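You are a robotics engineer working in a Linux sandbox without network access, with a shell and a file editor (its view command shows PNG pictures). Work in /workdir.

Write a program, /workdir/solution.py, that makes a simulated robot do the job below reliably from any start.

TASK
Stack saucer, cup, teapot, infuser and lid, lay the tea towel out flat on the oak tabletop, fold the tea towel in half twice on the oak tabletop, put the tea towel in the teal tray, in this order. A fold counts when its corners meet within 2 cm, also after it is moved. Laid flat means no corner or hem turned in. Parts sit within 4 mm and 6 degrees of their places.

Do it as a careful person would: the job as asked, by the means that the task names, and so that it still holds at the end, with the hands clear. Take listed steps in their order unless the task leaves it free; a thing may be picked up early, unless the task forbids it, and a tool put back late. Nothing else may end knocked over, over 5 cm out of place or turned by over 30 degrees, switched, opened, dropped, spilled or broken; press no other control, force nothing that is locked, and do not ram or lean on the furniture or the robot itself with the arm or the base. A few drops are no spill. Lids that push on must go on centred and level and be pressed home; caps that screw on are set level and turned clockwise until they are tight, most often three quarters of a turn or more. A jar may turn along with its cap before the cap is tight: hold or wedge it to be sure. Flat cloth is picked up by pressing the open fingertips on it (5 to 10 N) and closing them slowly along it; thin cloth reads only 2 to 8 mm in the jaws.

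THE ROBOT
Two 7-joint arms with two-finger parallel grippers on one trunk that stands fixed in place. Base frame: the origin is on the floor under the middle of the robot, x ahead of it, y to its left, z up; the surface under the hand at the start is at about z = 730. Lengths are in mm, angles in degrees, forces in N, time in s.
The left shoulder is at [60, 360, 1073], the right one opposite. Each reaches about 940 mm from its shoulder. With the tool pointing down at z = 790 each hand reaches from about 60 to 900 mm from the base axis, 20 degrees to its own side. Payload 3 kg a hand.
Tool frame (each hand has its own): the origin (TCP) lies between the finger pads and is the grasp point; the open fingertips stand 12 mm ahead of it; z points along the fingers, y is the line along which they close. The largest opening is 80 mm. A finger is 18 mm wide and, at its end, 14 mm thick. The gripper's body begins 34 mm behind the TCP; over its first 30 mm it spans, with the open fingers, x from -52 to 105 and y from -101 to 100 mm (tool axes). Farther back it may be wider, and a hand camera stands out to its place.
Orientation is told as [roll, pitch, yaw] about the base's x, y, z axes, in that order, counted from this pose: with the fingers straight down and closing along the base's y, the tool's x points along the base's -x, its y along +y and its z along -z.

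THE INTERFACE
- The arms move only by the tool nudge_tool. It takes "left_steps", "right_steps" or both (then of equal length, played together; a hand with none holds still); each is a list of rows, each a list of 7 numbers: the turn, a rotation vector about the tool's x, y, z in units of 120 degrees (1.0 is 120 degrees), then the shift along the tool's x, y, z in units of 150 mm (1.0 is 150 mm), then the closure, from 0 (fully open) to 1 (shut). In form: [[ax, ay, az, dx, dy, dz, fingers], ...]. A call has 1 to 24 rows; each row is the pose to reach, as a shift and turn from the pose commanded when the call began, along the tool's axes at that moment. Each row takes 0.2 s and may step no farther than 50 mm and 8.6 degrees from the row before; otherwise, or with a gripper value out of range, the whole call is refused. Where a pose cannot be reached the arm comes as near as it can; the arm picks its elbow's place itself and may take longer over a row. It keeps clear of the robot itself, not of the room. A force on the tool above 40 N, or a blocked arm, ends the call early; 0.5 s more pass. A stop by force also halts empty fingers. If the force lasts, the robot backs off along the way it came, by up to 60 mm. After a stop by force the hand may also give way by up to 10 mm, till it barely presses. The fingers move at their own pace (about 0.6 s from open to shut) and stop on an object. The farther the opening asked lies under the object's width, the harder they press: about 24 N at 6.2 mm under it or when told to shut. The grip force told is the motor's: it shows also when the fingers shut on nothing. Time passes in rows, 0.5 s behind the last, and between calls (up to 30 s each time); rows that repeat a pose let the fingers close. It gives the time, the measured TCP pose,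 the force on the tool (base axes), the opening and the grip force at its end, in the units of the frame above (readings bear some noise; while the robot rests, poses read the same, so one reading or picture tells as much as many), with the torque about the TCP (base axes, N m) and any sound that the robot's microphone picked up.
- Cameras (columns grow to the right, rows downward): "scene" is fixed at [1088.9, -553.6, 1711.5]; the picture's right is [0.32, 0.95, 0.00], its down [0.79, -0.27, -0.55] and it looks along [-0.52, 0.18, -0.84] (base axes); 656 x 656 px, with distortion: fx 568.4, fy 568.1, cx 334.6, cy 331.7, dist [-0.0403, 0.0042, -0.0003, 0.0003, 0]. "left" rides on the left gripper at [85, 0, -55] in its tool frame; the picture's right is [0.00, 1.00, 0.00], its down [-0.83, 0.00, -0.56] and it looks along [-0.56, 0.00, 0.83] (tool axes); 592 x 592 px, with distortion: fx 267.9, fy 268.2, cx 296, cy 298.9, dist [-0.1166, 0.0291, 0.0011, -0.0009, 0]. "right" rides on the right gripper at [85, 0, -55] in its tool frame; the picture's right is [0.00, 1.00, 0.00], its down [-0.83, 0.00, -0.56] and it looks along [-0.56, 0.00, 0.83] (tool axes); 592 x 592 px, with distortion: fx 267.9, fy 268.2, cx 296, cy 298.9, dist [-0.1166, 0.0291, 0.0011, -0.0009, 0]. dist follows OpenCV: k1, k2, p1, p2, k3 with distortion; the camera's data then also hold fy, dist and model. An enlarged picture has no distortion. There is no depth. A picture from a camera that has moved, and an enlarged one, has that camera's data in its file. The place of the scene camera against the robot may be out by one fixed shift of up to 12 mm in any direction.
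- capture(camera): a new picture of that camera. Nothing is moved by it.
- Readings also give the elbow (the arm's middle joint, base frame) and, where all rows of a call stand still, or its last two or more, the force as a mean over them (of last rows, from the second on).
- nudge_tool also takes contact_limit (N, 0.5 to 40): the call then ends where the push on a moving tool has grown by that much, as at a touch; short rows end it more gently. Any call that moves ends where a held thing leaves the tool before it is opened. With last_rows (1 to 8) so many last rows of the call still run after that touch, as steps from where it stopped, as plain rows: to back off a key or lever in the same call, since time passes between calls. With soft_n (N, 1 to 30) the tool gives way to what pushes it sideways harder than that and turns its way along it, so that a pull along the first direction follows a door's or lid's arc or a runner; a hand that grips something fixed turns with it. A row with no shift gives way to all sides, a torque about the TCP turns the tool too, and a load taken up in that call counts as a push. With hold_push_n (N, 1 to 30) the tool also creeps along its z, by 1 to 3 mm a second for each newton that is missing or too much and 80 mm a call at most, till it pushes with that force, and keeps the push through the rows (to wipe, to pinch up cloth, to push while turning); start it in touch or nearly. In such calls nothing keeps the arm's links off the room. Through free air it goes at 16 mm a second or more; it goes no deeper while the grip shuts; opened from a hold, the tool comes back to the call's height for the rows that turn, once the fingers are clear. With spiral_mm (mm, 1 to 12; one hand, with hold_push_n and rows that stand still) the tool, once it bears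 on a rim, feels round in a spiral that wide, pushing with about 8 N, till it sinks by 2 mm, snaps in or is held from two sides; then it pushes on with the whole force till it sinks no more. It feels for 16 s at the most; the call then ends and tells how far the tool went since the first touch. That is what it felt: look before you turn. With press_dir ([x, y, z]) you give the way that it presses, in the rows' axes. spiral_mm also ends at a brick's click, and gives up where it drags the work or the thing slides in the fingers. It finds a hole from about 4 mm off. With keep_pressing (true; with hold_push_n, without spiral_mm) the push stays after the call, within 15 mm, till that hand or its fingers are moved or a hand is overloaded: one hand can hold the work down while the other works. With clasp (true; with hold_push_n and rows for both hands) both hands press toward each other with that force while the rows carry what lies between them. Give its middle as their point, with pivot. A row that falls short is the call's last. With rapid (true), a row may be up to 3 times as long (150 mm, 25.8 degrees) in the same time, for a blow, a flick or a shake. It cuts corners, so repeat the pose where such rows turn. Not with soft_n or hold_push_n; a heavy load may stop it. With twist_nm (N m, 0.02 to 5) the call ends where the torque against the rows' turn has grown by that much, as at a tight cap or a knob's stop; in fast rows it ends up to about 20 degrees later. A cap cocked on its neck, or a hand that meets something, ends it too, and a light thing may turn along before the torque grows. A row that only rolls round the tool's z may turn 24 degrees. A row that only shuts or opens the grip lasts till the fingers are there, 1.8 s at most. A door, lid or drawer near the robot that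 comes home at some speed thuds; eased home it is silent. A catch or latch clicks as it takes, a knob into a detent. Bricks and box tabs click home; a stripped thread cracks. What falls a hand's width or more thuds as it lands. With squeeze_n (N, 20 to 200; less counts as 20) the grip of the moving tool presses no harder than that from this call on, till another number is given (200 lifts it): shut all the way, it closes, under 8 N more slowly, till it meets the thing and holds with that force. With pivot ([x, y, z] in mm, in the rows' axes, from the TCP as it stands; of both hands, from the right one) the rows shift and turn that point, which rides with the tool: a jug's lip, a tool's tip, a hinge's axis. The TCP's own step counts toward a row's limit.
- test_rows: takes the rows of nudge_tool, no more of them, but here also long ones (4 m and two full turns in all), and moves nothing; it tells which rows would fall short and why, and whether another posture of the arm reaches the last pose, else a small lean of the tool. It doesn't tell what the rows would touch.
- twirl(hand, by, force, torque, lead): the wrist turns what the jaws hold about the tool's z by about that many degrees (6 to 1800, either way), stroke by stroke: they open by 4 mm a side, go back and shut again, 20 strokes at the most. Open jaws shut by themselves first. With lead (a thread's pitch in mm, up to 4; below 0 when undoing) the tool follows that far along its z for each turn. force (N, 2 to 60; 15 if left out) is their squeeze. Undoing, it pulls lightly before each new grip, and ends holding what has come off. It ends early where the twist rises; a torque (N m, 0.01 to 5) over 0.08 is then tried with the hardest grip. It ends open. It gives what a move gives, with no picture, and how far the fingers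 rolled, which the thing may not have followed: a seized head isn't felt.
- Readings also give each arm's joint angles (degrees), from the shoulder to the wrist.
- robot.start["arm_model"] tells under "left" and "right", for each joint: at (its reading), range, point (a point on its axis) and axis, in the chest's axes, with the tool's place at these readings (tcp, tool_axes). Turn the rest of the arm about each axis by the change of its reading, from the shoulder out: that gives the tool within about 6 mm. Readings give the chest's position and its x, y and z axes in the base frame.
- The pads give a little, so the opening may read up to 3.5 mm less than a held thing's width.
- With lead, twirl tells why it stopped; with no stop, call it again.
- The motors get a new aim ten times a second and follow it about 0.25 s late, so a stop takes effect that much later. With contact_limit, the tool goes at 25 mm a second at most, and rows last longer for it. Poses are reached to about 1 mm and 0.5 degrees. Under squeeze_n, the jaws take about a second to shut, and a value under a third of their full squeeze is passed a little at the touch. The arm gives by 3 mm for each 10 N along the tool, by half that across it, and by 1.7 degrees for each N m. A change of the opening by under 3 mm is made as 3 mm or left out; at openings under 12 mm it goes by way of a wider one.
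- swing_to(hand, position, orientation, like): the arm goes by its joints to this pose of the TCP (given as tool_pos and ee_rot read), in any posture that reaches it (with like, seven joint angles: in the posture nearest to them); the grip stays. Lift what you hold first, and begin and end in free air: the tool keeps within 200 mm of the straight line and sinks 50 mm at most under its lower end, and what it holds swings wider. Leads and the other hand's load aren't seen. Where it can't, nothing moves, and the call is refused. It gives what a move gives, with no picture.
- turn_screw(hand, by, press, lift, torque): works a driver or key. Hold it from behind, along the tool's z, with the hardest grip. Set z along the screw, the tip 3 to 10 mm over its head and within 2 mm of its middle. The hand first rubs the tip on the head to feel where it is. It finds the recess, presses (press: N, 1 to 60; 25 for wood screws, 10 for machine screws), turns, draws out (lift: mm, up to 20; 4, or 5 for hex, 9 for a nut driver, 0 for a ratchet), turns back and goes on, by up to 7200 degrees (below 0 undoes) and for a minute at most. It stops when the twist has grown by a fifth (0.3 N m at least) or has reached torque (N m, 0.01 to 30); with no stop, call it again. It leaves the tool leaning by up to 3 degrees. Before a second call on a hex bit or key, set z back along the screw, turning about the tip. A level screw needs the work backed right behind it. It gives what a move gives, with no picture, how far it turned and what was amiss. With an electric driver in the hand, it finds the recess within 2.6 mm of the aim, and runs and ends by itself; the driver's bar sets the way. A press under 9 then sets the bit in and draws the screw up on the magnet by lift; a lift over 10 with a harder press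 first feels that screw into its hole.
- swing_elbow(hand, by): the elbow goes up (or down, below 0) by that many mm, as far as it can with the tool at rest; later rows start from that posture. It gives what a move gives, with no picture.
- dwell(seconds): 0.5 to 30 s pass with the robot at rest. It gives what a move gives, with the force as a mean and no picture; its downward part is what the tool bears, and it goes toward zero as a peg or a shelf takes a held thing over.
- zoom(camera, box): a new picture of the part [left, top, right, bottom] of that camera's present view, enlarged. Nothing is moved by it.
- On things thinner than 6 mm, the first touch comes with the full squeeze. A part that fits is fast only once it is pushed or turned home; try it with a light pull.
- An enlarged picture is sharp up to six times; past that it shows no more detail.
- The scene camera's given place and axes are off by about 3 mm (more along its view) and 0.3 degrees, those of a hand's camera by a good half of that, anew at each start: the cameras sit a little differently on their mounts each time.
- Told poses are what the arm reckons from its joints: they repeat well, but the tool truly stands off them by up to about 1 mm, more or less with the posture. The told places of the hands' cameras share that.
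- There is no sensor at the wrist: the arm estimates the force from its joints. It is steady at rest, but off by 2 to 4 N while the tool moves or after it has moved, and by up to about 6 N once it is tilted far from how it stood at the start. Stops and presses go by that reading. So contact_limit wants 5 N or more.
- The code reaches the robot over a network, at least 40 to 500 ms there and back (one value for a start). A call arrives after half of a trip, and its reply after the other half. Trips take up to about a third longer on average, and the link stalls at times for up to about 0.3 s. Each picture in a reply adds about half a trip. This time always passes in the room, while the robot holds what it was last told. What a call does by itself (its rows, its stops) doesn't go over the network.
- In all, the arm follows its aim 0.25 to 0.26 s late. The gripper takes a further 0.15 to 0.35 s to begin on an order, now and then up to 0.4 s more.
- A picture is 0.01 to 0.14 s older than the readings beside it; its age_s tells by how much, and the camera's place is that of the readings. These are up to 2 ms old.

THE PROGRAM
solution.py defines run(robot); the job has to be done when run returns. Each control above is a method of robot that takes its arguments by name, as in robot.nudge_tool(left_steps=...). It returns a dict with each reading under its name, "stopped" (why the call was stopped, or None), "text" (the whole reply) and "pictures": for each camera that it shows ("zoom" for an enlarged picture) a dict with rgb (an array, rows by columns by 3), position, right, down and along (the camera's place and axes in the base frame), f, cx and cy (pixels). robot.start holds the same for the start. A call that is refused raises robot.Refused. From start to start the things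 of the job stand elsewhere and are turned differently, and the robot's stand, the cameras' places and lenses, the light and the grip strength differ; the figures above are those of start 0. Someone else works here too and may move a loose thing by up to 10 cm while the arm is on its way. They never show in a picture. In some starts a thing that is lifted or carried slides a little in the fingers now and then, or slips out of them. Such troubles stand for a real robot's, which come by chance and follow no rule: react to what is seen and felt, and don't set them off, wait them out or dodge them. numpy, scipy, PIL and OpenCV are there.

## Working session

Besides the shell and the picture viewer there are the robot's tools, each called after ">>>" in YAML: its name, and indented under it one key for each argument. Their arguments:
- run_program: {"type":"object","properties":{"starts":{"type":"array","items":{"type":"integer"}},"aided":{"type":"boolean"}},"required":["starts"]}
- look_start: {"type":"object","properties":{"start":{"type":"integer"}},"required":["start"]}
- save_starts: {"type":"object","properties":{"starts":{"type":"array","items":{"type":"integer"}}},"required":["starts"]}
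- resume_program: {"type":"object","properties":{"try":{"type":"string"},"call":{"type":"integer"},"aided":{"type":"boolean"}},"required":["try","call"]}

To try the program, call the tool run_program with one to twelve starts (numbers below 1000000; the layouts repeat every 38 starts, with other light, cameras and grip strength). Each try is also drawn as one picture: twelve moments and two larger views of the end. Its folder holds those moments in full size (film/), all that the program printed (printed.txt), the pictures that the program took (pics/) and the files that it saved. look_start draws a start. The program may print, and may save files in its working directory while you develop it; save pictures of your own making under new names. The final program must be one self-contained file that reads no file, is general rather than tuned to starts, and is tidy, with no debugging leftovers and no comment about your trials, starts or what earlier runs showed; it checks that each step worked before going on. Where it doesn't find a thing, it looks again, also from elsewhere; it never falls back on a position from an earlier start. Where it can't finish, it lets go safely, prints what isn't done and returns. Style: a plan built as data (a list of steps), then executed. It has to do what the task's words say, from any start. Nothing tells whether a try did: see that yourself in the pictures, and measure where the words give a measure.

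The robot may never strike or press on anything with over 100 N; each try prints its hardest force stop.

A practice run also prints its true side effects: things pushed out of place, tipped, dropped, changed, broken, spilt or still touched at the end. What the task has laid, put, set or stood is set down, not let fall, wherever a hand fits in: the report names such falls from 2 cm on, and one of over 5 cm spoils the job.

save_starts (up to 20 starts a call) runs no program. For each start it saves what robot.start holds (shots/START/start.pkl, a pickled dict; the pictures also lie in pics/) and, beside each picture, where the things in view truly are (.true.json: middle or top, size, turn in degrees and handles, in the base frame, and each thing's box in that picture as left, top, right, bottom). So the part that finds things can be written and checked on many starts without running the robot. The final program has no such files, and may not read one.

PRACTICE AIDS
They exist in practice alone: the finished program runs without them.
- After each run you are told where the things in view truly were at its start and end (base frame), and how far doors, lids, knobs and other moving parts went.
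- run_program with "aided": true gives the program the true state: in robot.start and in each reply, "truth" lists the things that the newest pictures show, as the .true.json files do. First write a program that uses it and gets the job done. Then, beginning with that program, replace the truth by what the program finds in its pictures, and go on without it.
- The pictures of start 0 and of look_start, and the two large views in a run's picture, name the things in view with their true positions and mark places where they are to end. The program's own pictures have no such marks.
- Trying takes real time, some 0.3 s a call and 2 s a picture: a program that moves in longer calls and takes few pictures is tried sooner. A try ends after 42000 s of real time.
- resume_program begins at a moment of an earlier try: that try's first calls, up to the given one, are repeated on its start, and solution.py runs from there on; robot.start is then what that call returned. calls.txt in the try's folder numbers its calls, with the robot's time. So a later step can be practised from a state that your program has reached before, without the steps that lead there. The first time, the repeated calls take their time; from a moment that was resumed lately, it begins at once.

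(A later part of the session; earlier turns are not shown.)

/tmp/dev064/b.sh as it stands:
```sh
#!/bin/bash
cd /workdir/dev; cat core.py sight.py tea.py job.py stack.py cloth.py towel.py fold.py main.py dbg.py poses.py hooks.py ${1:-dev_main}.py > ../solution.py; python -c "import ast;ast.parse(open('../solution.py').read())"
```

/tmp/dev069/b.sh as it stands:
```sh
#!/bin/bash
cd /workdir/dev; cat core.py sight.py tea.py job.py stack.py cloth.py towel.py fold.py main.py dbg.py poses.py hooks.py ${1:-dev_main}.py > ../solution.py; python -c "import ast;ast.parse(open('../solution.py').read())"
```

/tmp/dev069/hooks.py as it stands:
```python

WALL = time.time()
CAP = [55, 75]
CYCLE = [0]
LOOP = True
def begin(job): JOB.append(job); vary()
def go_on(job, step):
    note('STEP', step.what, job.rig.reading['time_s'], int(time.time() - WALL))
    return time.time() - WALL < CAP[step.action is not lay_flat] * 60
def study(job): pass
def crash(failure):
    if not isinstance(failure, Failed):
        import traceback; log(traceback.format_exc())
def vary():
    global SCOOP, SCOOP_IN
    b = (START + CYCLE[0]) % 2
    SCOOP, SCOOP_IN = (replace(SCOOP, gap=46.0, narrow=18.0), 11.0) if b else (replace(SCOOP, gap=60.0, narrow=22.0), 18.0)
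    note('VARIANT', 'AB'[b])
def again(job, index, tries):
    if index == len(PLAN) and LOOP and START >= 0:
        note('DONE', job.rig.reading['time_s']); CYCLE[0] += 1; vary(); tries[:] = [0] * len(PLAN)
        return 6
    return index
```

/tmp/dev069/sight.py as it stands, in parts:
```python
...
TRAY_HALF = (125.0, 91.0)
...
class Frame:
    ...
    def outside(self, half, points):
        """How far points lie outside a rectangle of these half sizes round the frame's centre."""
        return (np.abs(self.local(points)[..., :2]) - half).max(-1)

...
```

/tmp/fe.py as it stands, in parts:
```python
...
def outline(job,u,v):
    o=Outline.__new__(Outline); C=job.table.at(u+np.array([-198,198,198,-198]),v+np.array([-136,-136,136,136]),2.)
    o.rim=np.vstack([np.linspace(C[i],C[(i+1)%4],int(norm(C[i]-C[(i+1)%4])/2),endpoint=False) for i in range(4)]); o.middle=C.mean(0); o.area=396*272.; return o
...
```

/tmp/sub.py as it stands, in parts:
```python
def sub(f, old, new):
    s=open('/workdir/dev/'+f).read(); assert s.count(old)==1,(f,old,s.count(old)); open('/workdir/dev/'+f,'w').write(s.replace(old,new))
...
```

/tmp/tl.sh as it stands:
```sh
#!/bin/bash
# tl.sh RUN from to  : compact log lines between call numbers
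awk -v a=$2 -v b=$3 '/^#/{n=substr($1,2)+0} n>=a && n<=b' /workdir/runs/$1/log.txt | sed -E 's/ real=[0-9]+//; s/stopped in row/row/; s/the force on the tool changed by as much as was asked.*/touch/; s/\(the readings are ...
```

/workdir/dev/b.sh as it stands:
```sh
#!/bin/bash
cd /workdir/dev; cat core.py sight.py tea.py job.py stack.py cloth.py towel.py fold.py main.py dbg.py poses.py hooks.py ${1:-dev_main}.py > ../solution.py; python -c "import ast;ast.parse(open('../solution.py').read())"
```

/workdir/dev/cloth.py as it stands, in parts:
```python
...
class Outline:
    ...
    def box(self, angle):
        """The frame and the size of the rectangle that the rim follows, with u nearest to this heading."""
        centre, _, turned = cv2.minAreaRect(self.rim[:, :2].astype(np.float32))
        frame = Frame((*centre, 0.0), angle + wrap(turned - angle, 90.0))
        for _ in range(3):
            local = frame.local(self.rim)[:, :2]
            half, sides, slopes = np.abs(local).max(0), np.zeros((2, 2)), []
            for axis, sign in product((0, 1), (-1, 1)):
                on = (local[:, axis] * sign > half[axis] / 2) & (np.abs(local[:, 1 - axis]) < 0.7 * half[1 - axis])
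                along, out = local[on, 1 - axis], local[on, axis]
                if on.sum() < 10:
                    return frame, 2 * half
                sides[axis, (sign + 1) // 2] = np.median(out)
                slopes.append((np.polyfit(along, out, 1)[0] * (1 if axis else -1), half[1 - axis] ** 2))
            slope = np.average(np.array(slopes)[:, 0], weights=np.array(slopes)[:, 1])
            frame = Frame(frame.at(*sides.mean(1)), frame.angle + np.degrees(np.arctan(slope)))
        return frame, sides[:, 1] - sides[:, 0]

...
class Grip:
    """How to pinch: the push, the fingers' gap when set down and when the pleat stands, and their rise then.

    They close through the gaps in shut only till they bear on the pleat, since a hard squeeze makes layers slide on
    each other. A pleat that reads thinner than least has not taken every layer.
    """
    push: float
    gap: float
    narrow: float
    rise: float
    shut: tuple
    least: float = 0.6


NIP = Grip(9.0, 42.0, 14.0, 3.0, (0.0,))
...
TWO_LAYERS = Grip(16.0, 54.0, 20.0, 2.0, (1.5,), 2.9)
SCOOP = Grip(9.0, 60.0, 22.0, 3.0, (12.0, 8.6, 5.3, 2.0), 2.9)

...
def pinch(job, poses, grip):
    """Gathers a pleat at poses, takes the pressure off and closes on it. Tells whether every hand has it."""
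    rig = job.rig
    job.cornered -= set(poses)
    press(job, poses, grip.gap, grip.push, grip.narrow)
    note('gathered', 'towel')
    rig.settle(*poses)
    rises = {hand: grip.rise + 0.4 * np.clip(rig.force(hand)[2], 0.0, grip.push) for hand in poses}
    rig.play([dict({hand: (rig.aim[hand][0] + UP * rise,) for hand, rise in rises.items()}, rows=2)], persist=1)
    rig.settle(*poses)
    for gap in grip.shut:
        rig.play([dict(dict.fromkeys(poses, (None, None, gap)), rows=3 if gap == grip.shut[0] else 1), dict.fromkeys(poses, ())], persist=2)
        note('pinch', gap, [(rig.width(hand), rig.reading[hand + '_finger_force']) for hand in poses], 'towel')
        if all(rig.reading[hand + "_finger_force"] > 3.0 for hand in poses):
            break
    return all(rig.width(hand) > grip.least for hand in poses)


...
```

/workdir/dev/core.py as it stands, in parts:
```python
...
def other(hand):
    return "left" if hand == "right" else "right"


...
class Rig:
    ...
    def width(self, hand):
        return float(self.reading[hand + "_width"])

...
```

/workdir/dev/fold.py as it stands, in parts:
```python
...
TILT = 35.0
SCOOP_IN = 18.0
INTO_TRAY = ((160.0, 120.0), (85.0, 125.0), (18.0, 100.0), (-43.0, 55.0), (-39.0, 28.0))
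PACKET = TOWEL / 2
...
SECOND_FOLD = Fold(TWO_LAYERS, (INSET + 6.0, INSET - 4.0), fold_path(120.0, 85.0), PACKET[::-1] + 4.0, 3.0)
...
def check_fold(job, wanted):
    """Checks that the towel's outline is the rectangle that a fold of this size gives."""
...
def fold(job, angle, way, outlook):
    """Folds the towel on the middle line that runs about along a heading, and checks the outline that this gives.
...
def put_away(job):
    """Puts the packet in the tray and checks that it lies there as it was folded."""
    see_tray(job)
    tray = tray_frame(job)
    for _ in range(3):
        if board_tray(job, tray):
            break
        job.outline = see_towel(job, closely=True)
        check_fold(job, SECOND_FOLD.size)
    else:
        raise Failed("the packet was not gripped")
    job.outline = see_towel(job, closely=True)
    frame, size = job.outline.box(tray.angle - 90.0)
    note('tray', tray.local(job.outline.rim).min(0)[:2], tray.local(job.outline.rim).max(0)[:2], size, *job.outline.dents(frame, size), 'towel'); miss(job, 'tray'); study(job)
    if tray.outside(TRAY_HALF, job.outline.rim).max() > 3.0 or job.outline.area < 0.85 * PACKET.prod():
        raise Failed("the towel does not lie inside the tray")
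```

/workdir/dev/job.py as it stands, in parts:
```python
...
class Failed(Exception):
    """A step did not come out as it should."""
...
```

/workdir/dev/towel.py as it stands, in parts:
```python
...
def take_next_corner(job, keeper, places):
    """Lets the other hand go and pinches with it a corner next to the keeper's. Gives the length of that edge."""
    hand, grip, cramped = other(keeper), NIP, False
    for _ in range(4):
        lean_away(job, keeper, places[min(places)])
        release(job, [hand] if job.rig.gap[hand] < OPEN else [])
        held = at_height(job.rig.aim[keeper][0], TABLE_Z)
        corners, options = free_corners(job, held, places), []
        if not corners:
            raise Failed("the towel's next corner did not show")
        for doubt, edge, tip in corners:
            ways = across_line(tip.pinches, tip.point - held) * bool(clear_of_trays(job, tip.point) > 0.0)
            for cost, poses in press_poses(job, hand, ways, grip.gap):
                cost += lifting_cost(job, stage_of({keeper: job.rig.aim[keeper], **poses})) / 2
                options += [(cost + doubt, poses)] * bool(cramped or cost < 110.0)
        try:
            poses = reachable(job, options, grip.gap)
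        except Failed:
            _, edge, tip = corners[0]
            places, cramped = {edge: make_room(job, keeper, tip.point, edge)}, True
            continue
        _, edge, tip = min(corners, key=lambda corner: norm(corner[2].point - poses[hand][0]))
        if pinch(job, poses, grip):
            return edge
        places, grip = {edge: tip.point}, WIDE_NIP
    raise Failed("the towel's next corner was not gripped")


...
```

```bash
cd /workdir; bash /tmp/tl.sh 071_start577 150 172 220; cat /tmp/cr.py | head -30
```

```text
#151 R[21] [427.8,-479.8,1091.4] [-0.3,-0.2,38.9] F[0.3,-2.1,0.6] w80.2/0 q[-16,-30,-1,145,-1,64,-56] t=887.2 
#152 R[12] [281.4,-628.1,1089.8] [0.1,-0.1,-50.2] F[-0.2,-0.5,-1.2] w80.2/0 q[-47,-37,-3,151,-2,66,2] t=890.5 
>reach 0 33.07 ((r [-307.9,-43.0] -252.80 30.00))
#154 R[21] [352.7,-43.0,806.8] [-0.2,30.2,106.7] F[0.2,-1.6,1.8] w46.0/0 q[8,29,46,133,-53,61,-12] t=895.9 
#155 R[4] [353.1,-42.6,751.8] [-0.2,30.1,106.6] F[0.8,-2.3,1.0] w46.0/0 t=897.5 
#156 R[13] [351.8,-43.1,744.9] [-0.2,30.2,107.0] F[-0.31,-2.04,6.3] w14.8/0 q[13,39,39,130,-61,59,-6] t=902.3 
>gathered TRUE[[-280,7,1],[-249,89,9],[-255,87,2],[-265,88,1]] 0.18
#157 R[1] [351.8,-43.1,744.9] [-0.2,30.2,107.0] F[-5.43,-2.88,5.25] w14.8/0 t=903.3 
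#158 R[2] [352.8,-43.5,748.6] [-0.2,30.2,107.0] F[-0.7,-2.1,-0.1] w16.0/0 t=904.8 
#159 R[1] [352.9,-43.6,748.7] [-0.2,30.2,107.0] F[-0.79,-2.07,-0.09] w16.0/0 t=905.8 
#160 R[4] [352.9,-43.5,748.7] [-0.2,30.2,107.0] F[-0.06,-2.17,-0.4] w7.6/0 t=908.1 
>pinch 8.60 ((7.60 0.00)) TRUE[[-280,10,1],[-245,91,12],[-252,89,1],[-265,90,1]] 0.19
#161 R[2] [352.9,-43.5,748.7] [-0.2,30.2,107.0] F[0.18,-2.17,-0.49] w5.3/0 t=909.9 
>pinch 5.30 ((5.30 0.10)) TRUE[[-280,12,1],[-246,91,13],[-253,89,2],[-266,90,1]] 0.18
#162 R[2] [352.9,-43.5,748.7] [-0.2,30.2,107.0] F[0.18,-2.16,-0.5] w1.1/0 t=911.7 
>pinch 2.00 ((1.10 0.00)) TRUE[[-284,15,1],[-257,92,13],[-263,90,1],[-274,91,1]] 0.17
>MISS scoop [[31,50,1],[-18,-15,13],[-12,-15,1],[-1,-19,1]] f1 [77,14] max 82 top 21 w [1.1] t 911.7
#163 R[1] [352.8,-43.5,748.9] [-0.2,30.2,107.0] F[-0.13,-2.13,-0.23] w26.2/0 t=913.2 
#164 R[4] [353.1,-44.3,836.2] [-0.2,30.1,107.0] F[0.9,-1.0,-0.3] w26.2/0 t=914.9 
#166 R[9] [410.1,-22.2,1092.4] [-0.2,0.0,149.8] F[-0.3,-1.3,0.0] w79.8/0 q[-4,-16,45,128,13,64,-116] t=918.3 
#167 capture right 
#168 R[11] [409.6,-22.3,1092.0] [-0.1,0.0,-30.1] F[-0.2,-0.9,0.3] w79.8/0 q[-36,-38,68,126,37,74,46] t=921.9 
#169 capture right 
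#171 R[9] [575.0,-210.0,1082.4] [0.0,17.0,-60.3] F[-0.8,-1.2,-0.9] w79.8/0 q[-85,-14,91,115,31,75,55] t=925.7 
#172 capture right 
# crops round the towel from saved pictures: cr.py cols size RUN:N ...
import sys,pickle,cv2,numpy as np
cols,size=int(sys.argv[1]),int(sys.argv[2]); ims=[]
for a in sys.argv[3:]:
    run,n=a.split(':'); f='/workdir/runs/%s/shots/%03d'%(run,int(n)); im=cv2.imread(f+'.png'); d=pickle.load(open(f+'.pkl','rb'))
    if d['control']=='capture' and d['camera']!='scene':
        x=im.astype(float); m=((np.log(x[...,1]+4)*2-np.log(x[...,0]+4)-np.log(x[...,2]+4))>0.7).astype(np.uint8)
        k,lab,st,_=cv2.connectedComponentsWithStats(m)
        if k>1:
            i=1+np.argmax(st[1:,4]); x0,y0,w,h=st[i,:4]; r=max(w,h)//2+14; cx,cy=x0+w//2,y0+h//2
            im=cv2.copyMakeBorder(im,400,400,400,400,0)[cy-r+400:cy+r+400,cx-r+400:cx+r+400]
    im=cv2.resize(im,(size,size),interpolation=cv2.INTER_CUBIC if im.shape[0]<size else cv2.INTER_AREA); cv2.putText(im,a[-9:],(4,16),0,0.5,(0,0,255),1); ims.append(im)
ims+=[np.zeros_like(ims[0])]*(-len(ims)%cols)
cv2.imwrite('/workdir/view/a.png',np.vstack([np.hstack(ims[i:i+cols]) for i in range(0,len(ims),cols)]))
```

```bash
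cd /workdir; ls runs/071_start577/shots | grep png | tr '\n' ' '; python /tmp/cr.py 4 330 071_start577:11 071_start577:29 071_start577:48 071_start577:69 071_start577:89 071_start577:107 071_start577:126 071_start577:147
```

```text
011.png 013.png 029.png 031.png 048.png 050.png 069.png 071.png 089.png 091.png 107.png 109.png 126.png 128.png 147.png 149.png 167.png 169.png 172.png 175.png 179.png 
```

View /workdir/view/a.png

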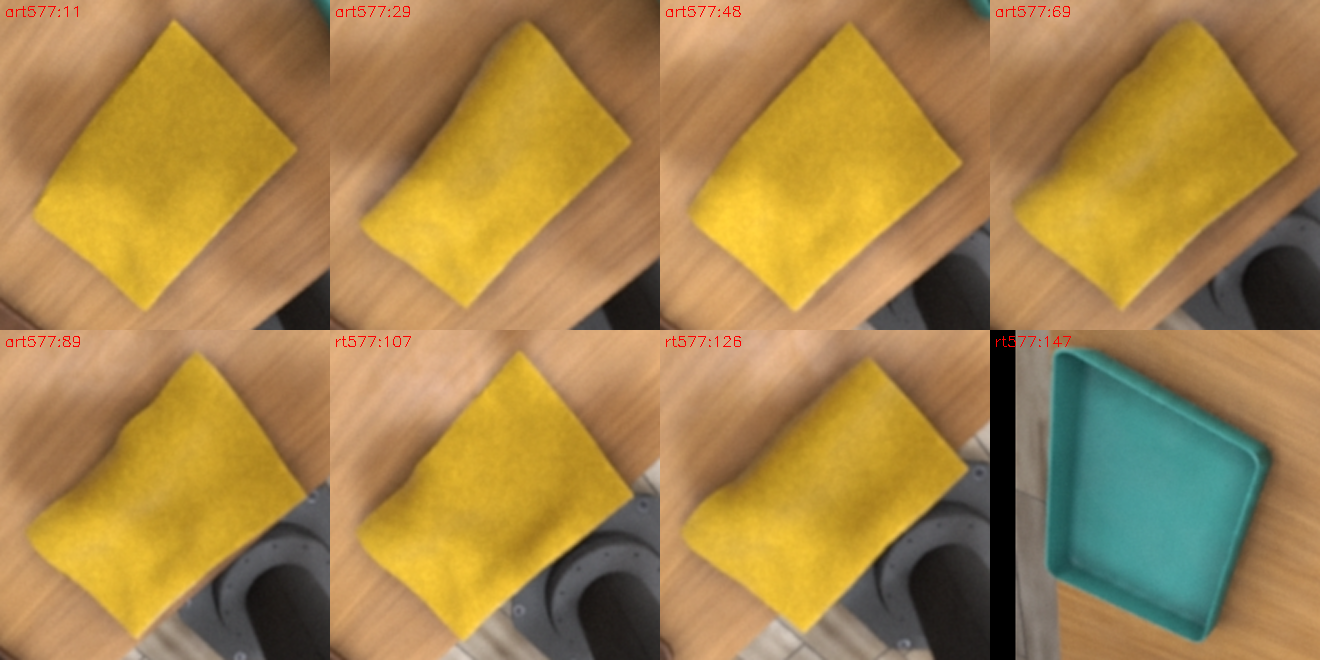

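```bash
cd /workdir; grep -h -A1 "> tray " runs/06[4-9]_start*/log.txt | grep -v "^--" | grep -v "^#" | sed -E 's/TRUE.*//; s/, /,/g' | cut -c1-160 | head -30; grep -h "MISS tray" runs/06[4-9]_start*/log.txt | cut -c1-130
```

```text
   > tray seen frame[495.0,-701.9] -2.4 frame[495.3,-701.1] -2.4
   > STEP lay the tea towel out flat 187.40 274
   > tray seen frame[641.2,-355.6] -1.6 frame[640.2,-354.5] -1.5
   > STEP lay the tea towel out flat 194.00 270
   > tray seen frame[641.0,-355.7] -1.6 frame[641.2,-355.6] -1.6
   > reach 0 0.25 ((r [-164.8,-54.8] 0.56 0.08))
   > tray [-100.3,-62.5,2.0] [101.9,88.0,2.0] 
   > tray seen frame[785.2,-200.7] 46.9 frame[784.6,-199.9] 46.9
   > STEP lay the tea towel out flat 220.20 281
   > tray seen frame[785.0,-200.2] 46.6 frame[785.2,-200.7] 46.9
   > reach 0 15.11 ((r [-139.0,-105.9] -1.80 0.08))
   > tray [-110.2,-74.5,2.0] [101.8,78.2,2.0] 
   > tray seen frame[488.3,-697.5] -4.6 frame[490.2,-696.6] -4.6
   > STEP lay the tea towel out flat 214.50 290
   > tray seen frame[622.9,-300.2] -3.4 frame[622.2,-298.4] -3.1
   > STEP lay the tea towel out flat 304.10 423
   > tray seen frame[624.3,-302.1] -3.2 frame[622.9,-300.2] -3.4
   > reach 0 6.43 ((r [81.4,-85.5] -265.83 0.08))
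   > tray [-99.4,-59.8,2.0] [102.9,87.5,2.0] 
   > tray seen frame[473.4,-713.4] 0.1 frame[474.9,-714.3] -0.0
   > STEP lay the tea towel out flat 235.90 306
   > tray seen frame[823.9,-83.1] 46.1 frame[823.4,-83.8] 46.0
   > STEP lay the tea towel out flat 211.50 306
   > tray seen frame[824.2,-83.1] 45.9 frame[823.9,-83.1] 46.1
   > tray [-83.0,-83.2,2.0] [118.7,76.1,2.0] 
   > tray seen frame[536.6,-351.9] -3.7 frame[537.8,-349.7] -2.9
   > STEP lay the tea towel out flat 198.40 277
   > tray seen frame[536.1,-353.5] -2.8 frame[536.6,-351.9] -3.7
   > reach 0 3.51 ((r [59.2,-84.6] -267.01 0.08))
   > tray [-107.5,-72.5,2.0] [98.0,78.6,2.0] 
   > MISS tray [[8,-16,5],[-6,36,11],[-3,-8,6],[2,-11,6]] f1 [8,44] max 53 top 33 w [] t 744.6
   > MISS tray [[-7,4,7],[-13,6,7],[21,-10,11],[-1,0,5]] f1 [7,38] max 37 top 31 w [] t 839.1
   > MISS tray [[-5,2,7],[-2,0,6],[-1,-2,5],[8,0,17]] f1 [16,2] max 15 top 35 w [] t 602.0
   > MISS tray [[-4,-4,10],[25,-3,5],[-15,-6,5],[-6,14,7]] f1 [19,40] max 40 top 48 w [] t 546.3
   > MISS tray [[-4,-4,7],[-9,5,5],[2,-1,5],[11,-1,10]] f1 [16,13] max 22 top 42 w [] t 508.1
   > MISS tray [[-26,-12,1],[-29,-14,6],[22,-5,27],[33,31,7]] f1 [73,57] max 77 top 45 w [] t 540.3
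   > MISS tray [[0,-1,7],[-5,-3,9],[-1,-1,10],[7,4,5]] f1 [9,5] max 14 top 22 w [] t 665.1
   > MISS tray [[3,1,9],[-4,5,11],[-3,-3,11],[4,-3,5]] f1 [6,8] max 12 top 25 w [] t 662.0
   > MISS tray [[4,1,13],[6,-9,5],[-5,2,5],[-5,5,6]] f1 [12,15] max 17 top 27 w [] t 1108.8
   > MISS tray [[15,-4,18],[12,8,3],[-10,-5,2],[-17,0,4]] f1 [35,26] max 35 top 26 w [] t 677.5
   > MISS tray [[7,-5,5],[-2,0,8],[-4,3,7],[-1,3,6]] f1 [11,4] max 12 top 21 w [] t 1135.8
   > MISS tray [[6,-9,18],[8,16,5],[-8,-2,36],[-7,-5,46]] f1 [31,39] max 48 top 46 w [] t 1518.7
   > MISS tray [[-3,-2,9],[6,-4,5],[-1,3,6],[-2,3,7]] f1 [6,10] max 10 top 27 w [] t 536.6
   > MISS tray [[-4,3,10],[-1,1,9],[10,-7,5],[-4,3,12]] f1 [2,15] max 18 top 21 w [] t 1168.5
   > MISS tray [[-8,0,7],[-7,2,5],[8,-3,5],[6,0,11]] f1 [15,16] max 16 top 25 w [] t 953.2
   > MISS tray [[9,-5,5],[-5,2,10],[-5,2,8],[2,1,6]] f1 [10,2] max 17 top 25 w [] t 1430.6
```

```bash
cd /workdir; for f in runs/06[4-9]_start*/log.txt; do grep -E "> tray \[|MISS tray|MISS scoop" $f | sed -E 's/TRUE.*//; s/, /,/g; s/,2\.0\]/]/g; s/   > //; s/MISS scoop.*max ([0-9]+).* w (.*) t.*/scoop \1 \2/; s/MISS tray.*max ([0-9]+).*/=> \1\n/' | tr '\n' ' ' | sed -E 's/(=> [0-9]+)/\1\n/g' | cut -c1-190; done
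```

```text
scoop 51 [6.8] tray [-100.3,-62.5] [101.9,88.0]  => 53
  
scoop 17 [3.4] tray [-110.2,-74.5] [101.8,78.2]  => 37
  
scoop 14 [3.6] tray [-99.4,-59.8] [102.9,87.5]  => 15
  
scoop 29 [7.0] tray [-83.0,-83.2] [118.7,76.1]  => 40
  
scoop 21 [6.1] tray [-107.5,-72.5] [98.0,78.6]  => 22
  
scoop 21 [13.0] tray [-101.5,-68.7] [111.4,116.8]  => 77
  
tray [-100.3,-70.8] [100.5,71.8] [141.4,199.2] [2.2,2.4,2.0,1.6] 0.85  
tray [-100.8,-71.9] [100.3,71.7] [141.8,199.6] [2.0,1.9,2.3,1.5] 1.32  tray [-100.8,-71.9] [100.3,71.7] [141.8,199.6] [2.0,1.9,2.3,1.5] 1.32  
tray [-99.8,-71.3] [100.2,71.9] [141.6,198.9] [1.9,2.2,2.3,1.7] 0.94  tray [-99.8,-71.3] [100.2,71.9] [141.6,198.9] [1.9,2.2,2.3,1.7] 0.94  
tray [-100.1,-71.6] [101.1,72.0] [141.8,199.5] [1.5,2.4,1.8,2.2] 0.90  
tray [-99.2,-71.2] [100.2,71.2] [142.5,199.5] [2.0,2.0,2.0] 0.77  
scoop 18 [5.1] tray [-107.1,-76.0] [102.0,82.9] [145.1,203.5] [5.6,6.2,1.2,2.6] 4.33  => 14
  
scoop 19 [4.6] tray [-100.2,-71.4] [113.7,88.5] [143.1,202.4] [4.5,4.2,3.7,3.2] 2.88  => 12
  scoop 22 [13.7] tray [-96.7,-88.5] [117.0,85.7] [146.9,198.5] [5.3,8.3,4.4,2.6] 6.03  => 17
  
scoop 26 [12.9] tray [-106.2,101.3] [93.2,255.2] [144.0,195.9] [13.1,5.9,5.6,2.1] 9.13  => 35
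  scoop 18 [4.9] tray [-102.6,-64.6] [101.7,83.3] [142.7,201.5] [6.0,3.6,3.3,2.5] 3.70  => 12
  scoop 21 [14.1] tray [-100.3,-65.6] [106.7,94.5] [151.9,195.0] [13.5,14.8,8.7,6.0] 10.70  => 48
  
scoop 17 [5.3] tray [-98.4,-79.9] [123.5,90.1] [143.7,202.6] [4.1,1.9,3.8,1.0] 3.02  => 10
  
scoop 22 [8.6] tray [-95.9,-89.3] [119.8,71.8] [144.4,201.9] [6.9,3.0,2.7,3.1] 5.16  => 18
  
scoop 25 [13.3] tray [-101.9,-75.4] [106.7,80.6] [145.0,201.3] [4.9,4.7,9.9,3.6] 7.09  => 16
  scoop 20 [9.0] tray [-95.7,-92.1] [123.1,76.0] [142.2,199.9] [4.4,2.5,2.8,3.4] 3.04  => 17
  
```

```bash
cd /workdir; cat > /tmp/e.py <<'EOF'
import sys; sys.path.insert(0,'/tmp')
from sub import *
sub('dev/cloth.py','''each other. A pleat that reads thinner than least has not taken every layer.''','''each other. A pleat that reads thinner than least has not taken every layer; one thicker than most has doubled.''')
sub('dev/cloth.py','''    least: float = 0.6
''','''    least: float = 0.6
    most: float = np.inf
''')
sub('dev/cloth.py','SCOOP = Grip(9.0, 60.0, 22.0, 3.0, (12.0, 8.6, 5.3, 2.0), 2.9)','SCOOP = Grip(9.0, 40.0, 16.0, 3.0, (5.3, 2.0), 3.4, 7.5)')
sub('dev/cloth.py','return all(rig.width(hand) > grip.least for hand in poses)','return all(grip.least < rig.width(hand) < grip.most for hand in poses)')
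sub('dev/fold.py','SCOOP_IN = 18.0','SCOOP_IN = 6.0')
sub('dev/fold.py','    for _ in range(3):\n        if board_tray','    for _ in range(4):\n        if board_tray')
sub('dev/fold.py','''    if tray.outside(TRAY_HALF, job.outline.rim).max() > 3.0 or job.outline.area < 0.85 * PACKET.prod():
        raise Failed("the towel does not lie inside the tray")''','''    if tray.outside(TRAY_HALF, job.outline.rim).max() > 3.0:
        raise Failed("the towel does not lie inside the tray")
    job.crease = tray.angle - 90.0
    check_fold(job, SECOND_FOLD.size)''')
sub('dev/hooks.py','(replace(SCOOP, gap=46.0, narrow=18.0), 11.0) if b else (replace(SCOOP, gap=60.0, narrow=22.0), 18.0)','(replace(SCOOP, gap=44.0, narrow=18.0), 10.0) if b else (replace(SCOOP, gap=40.0, narrow=16.0), 6.0)')
EOF
python /tmp/e.py; bash dev/b.sh; cd /tmp; python /workdir/dev/mock.py 3 | tail -3
```

```text
   > FAILED lay the tea towel out flat a corner or hem of the towel is turned in 381.40
3 state put_away sim s 616 calls 338 cpu 33
Traceback (most recent call last):
  File "/tmp/e.py", line 3, in <module>
    sub('dev/cloth.py','''each other. A pleat that reads thinner than least has not taken every layer.''','''each other. A pleat that reads thinner than least has not taken every layer; one thicker than most has doubled.''')
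    ~~~^^^^^^^^^^^^^^^^^^^^^^^^^^^^^^^^^^^^^^^^^^^^^^^^^^^^^^^^^^^^^^^^^^^^^^^^^^^^^^^^^^^^^^^^^^^^^^^^^^^^^^^^^^^^^^^^^^^^^^^^^^^^^^^^^^^^^^^^^^^^^^^^^^^^^^^^^^^^^^^^^^^^^^^^^^^^^^^^^^^^^^^^^^^^^^^^^^^^^^^^^^^^^^^^^^^^^^^^^
  File "/tmp/sub.py", line 2, in sub
    s=open('/workdir/dev/'+f).read(); assert s.count(old)==1,(f,old,s.count(old)); open('/workdir/dev/'+f,'w').write(s.replace(old,new))
      ~~~~^^^^^^^^^^^^^^^^^^^
FileNotFoundError: [Errno 2] No such file or directory: '/workdir/dev/dev/cloth.py'
```

```bash
cd /workdir; sed -i "s#'dev/#'#" /tmp/e.py; python /tmp/e.py; bash dev/b.sh; cd /tmp; python /workdir/dev/mock.py 3 | tail -1
```

```text
3 state put_away sim s 614 calls 336 cpu 34
```

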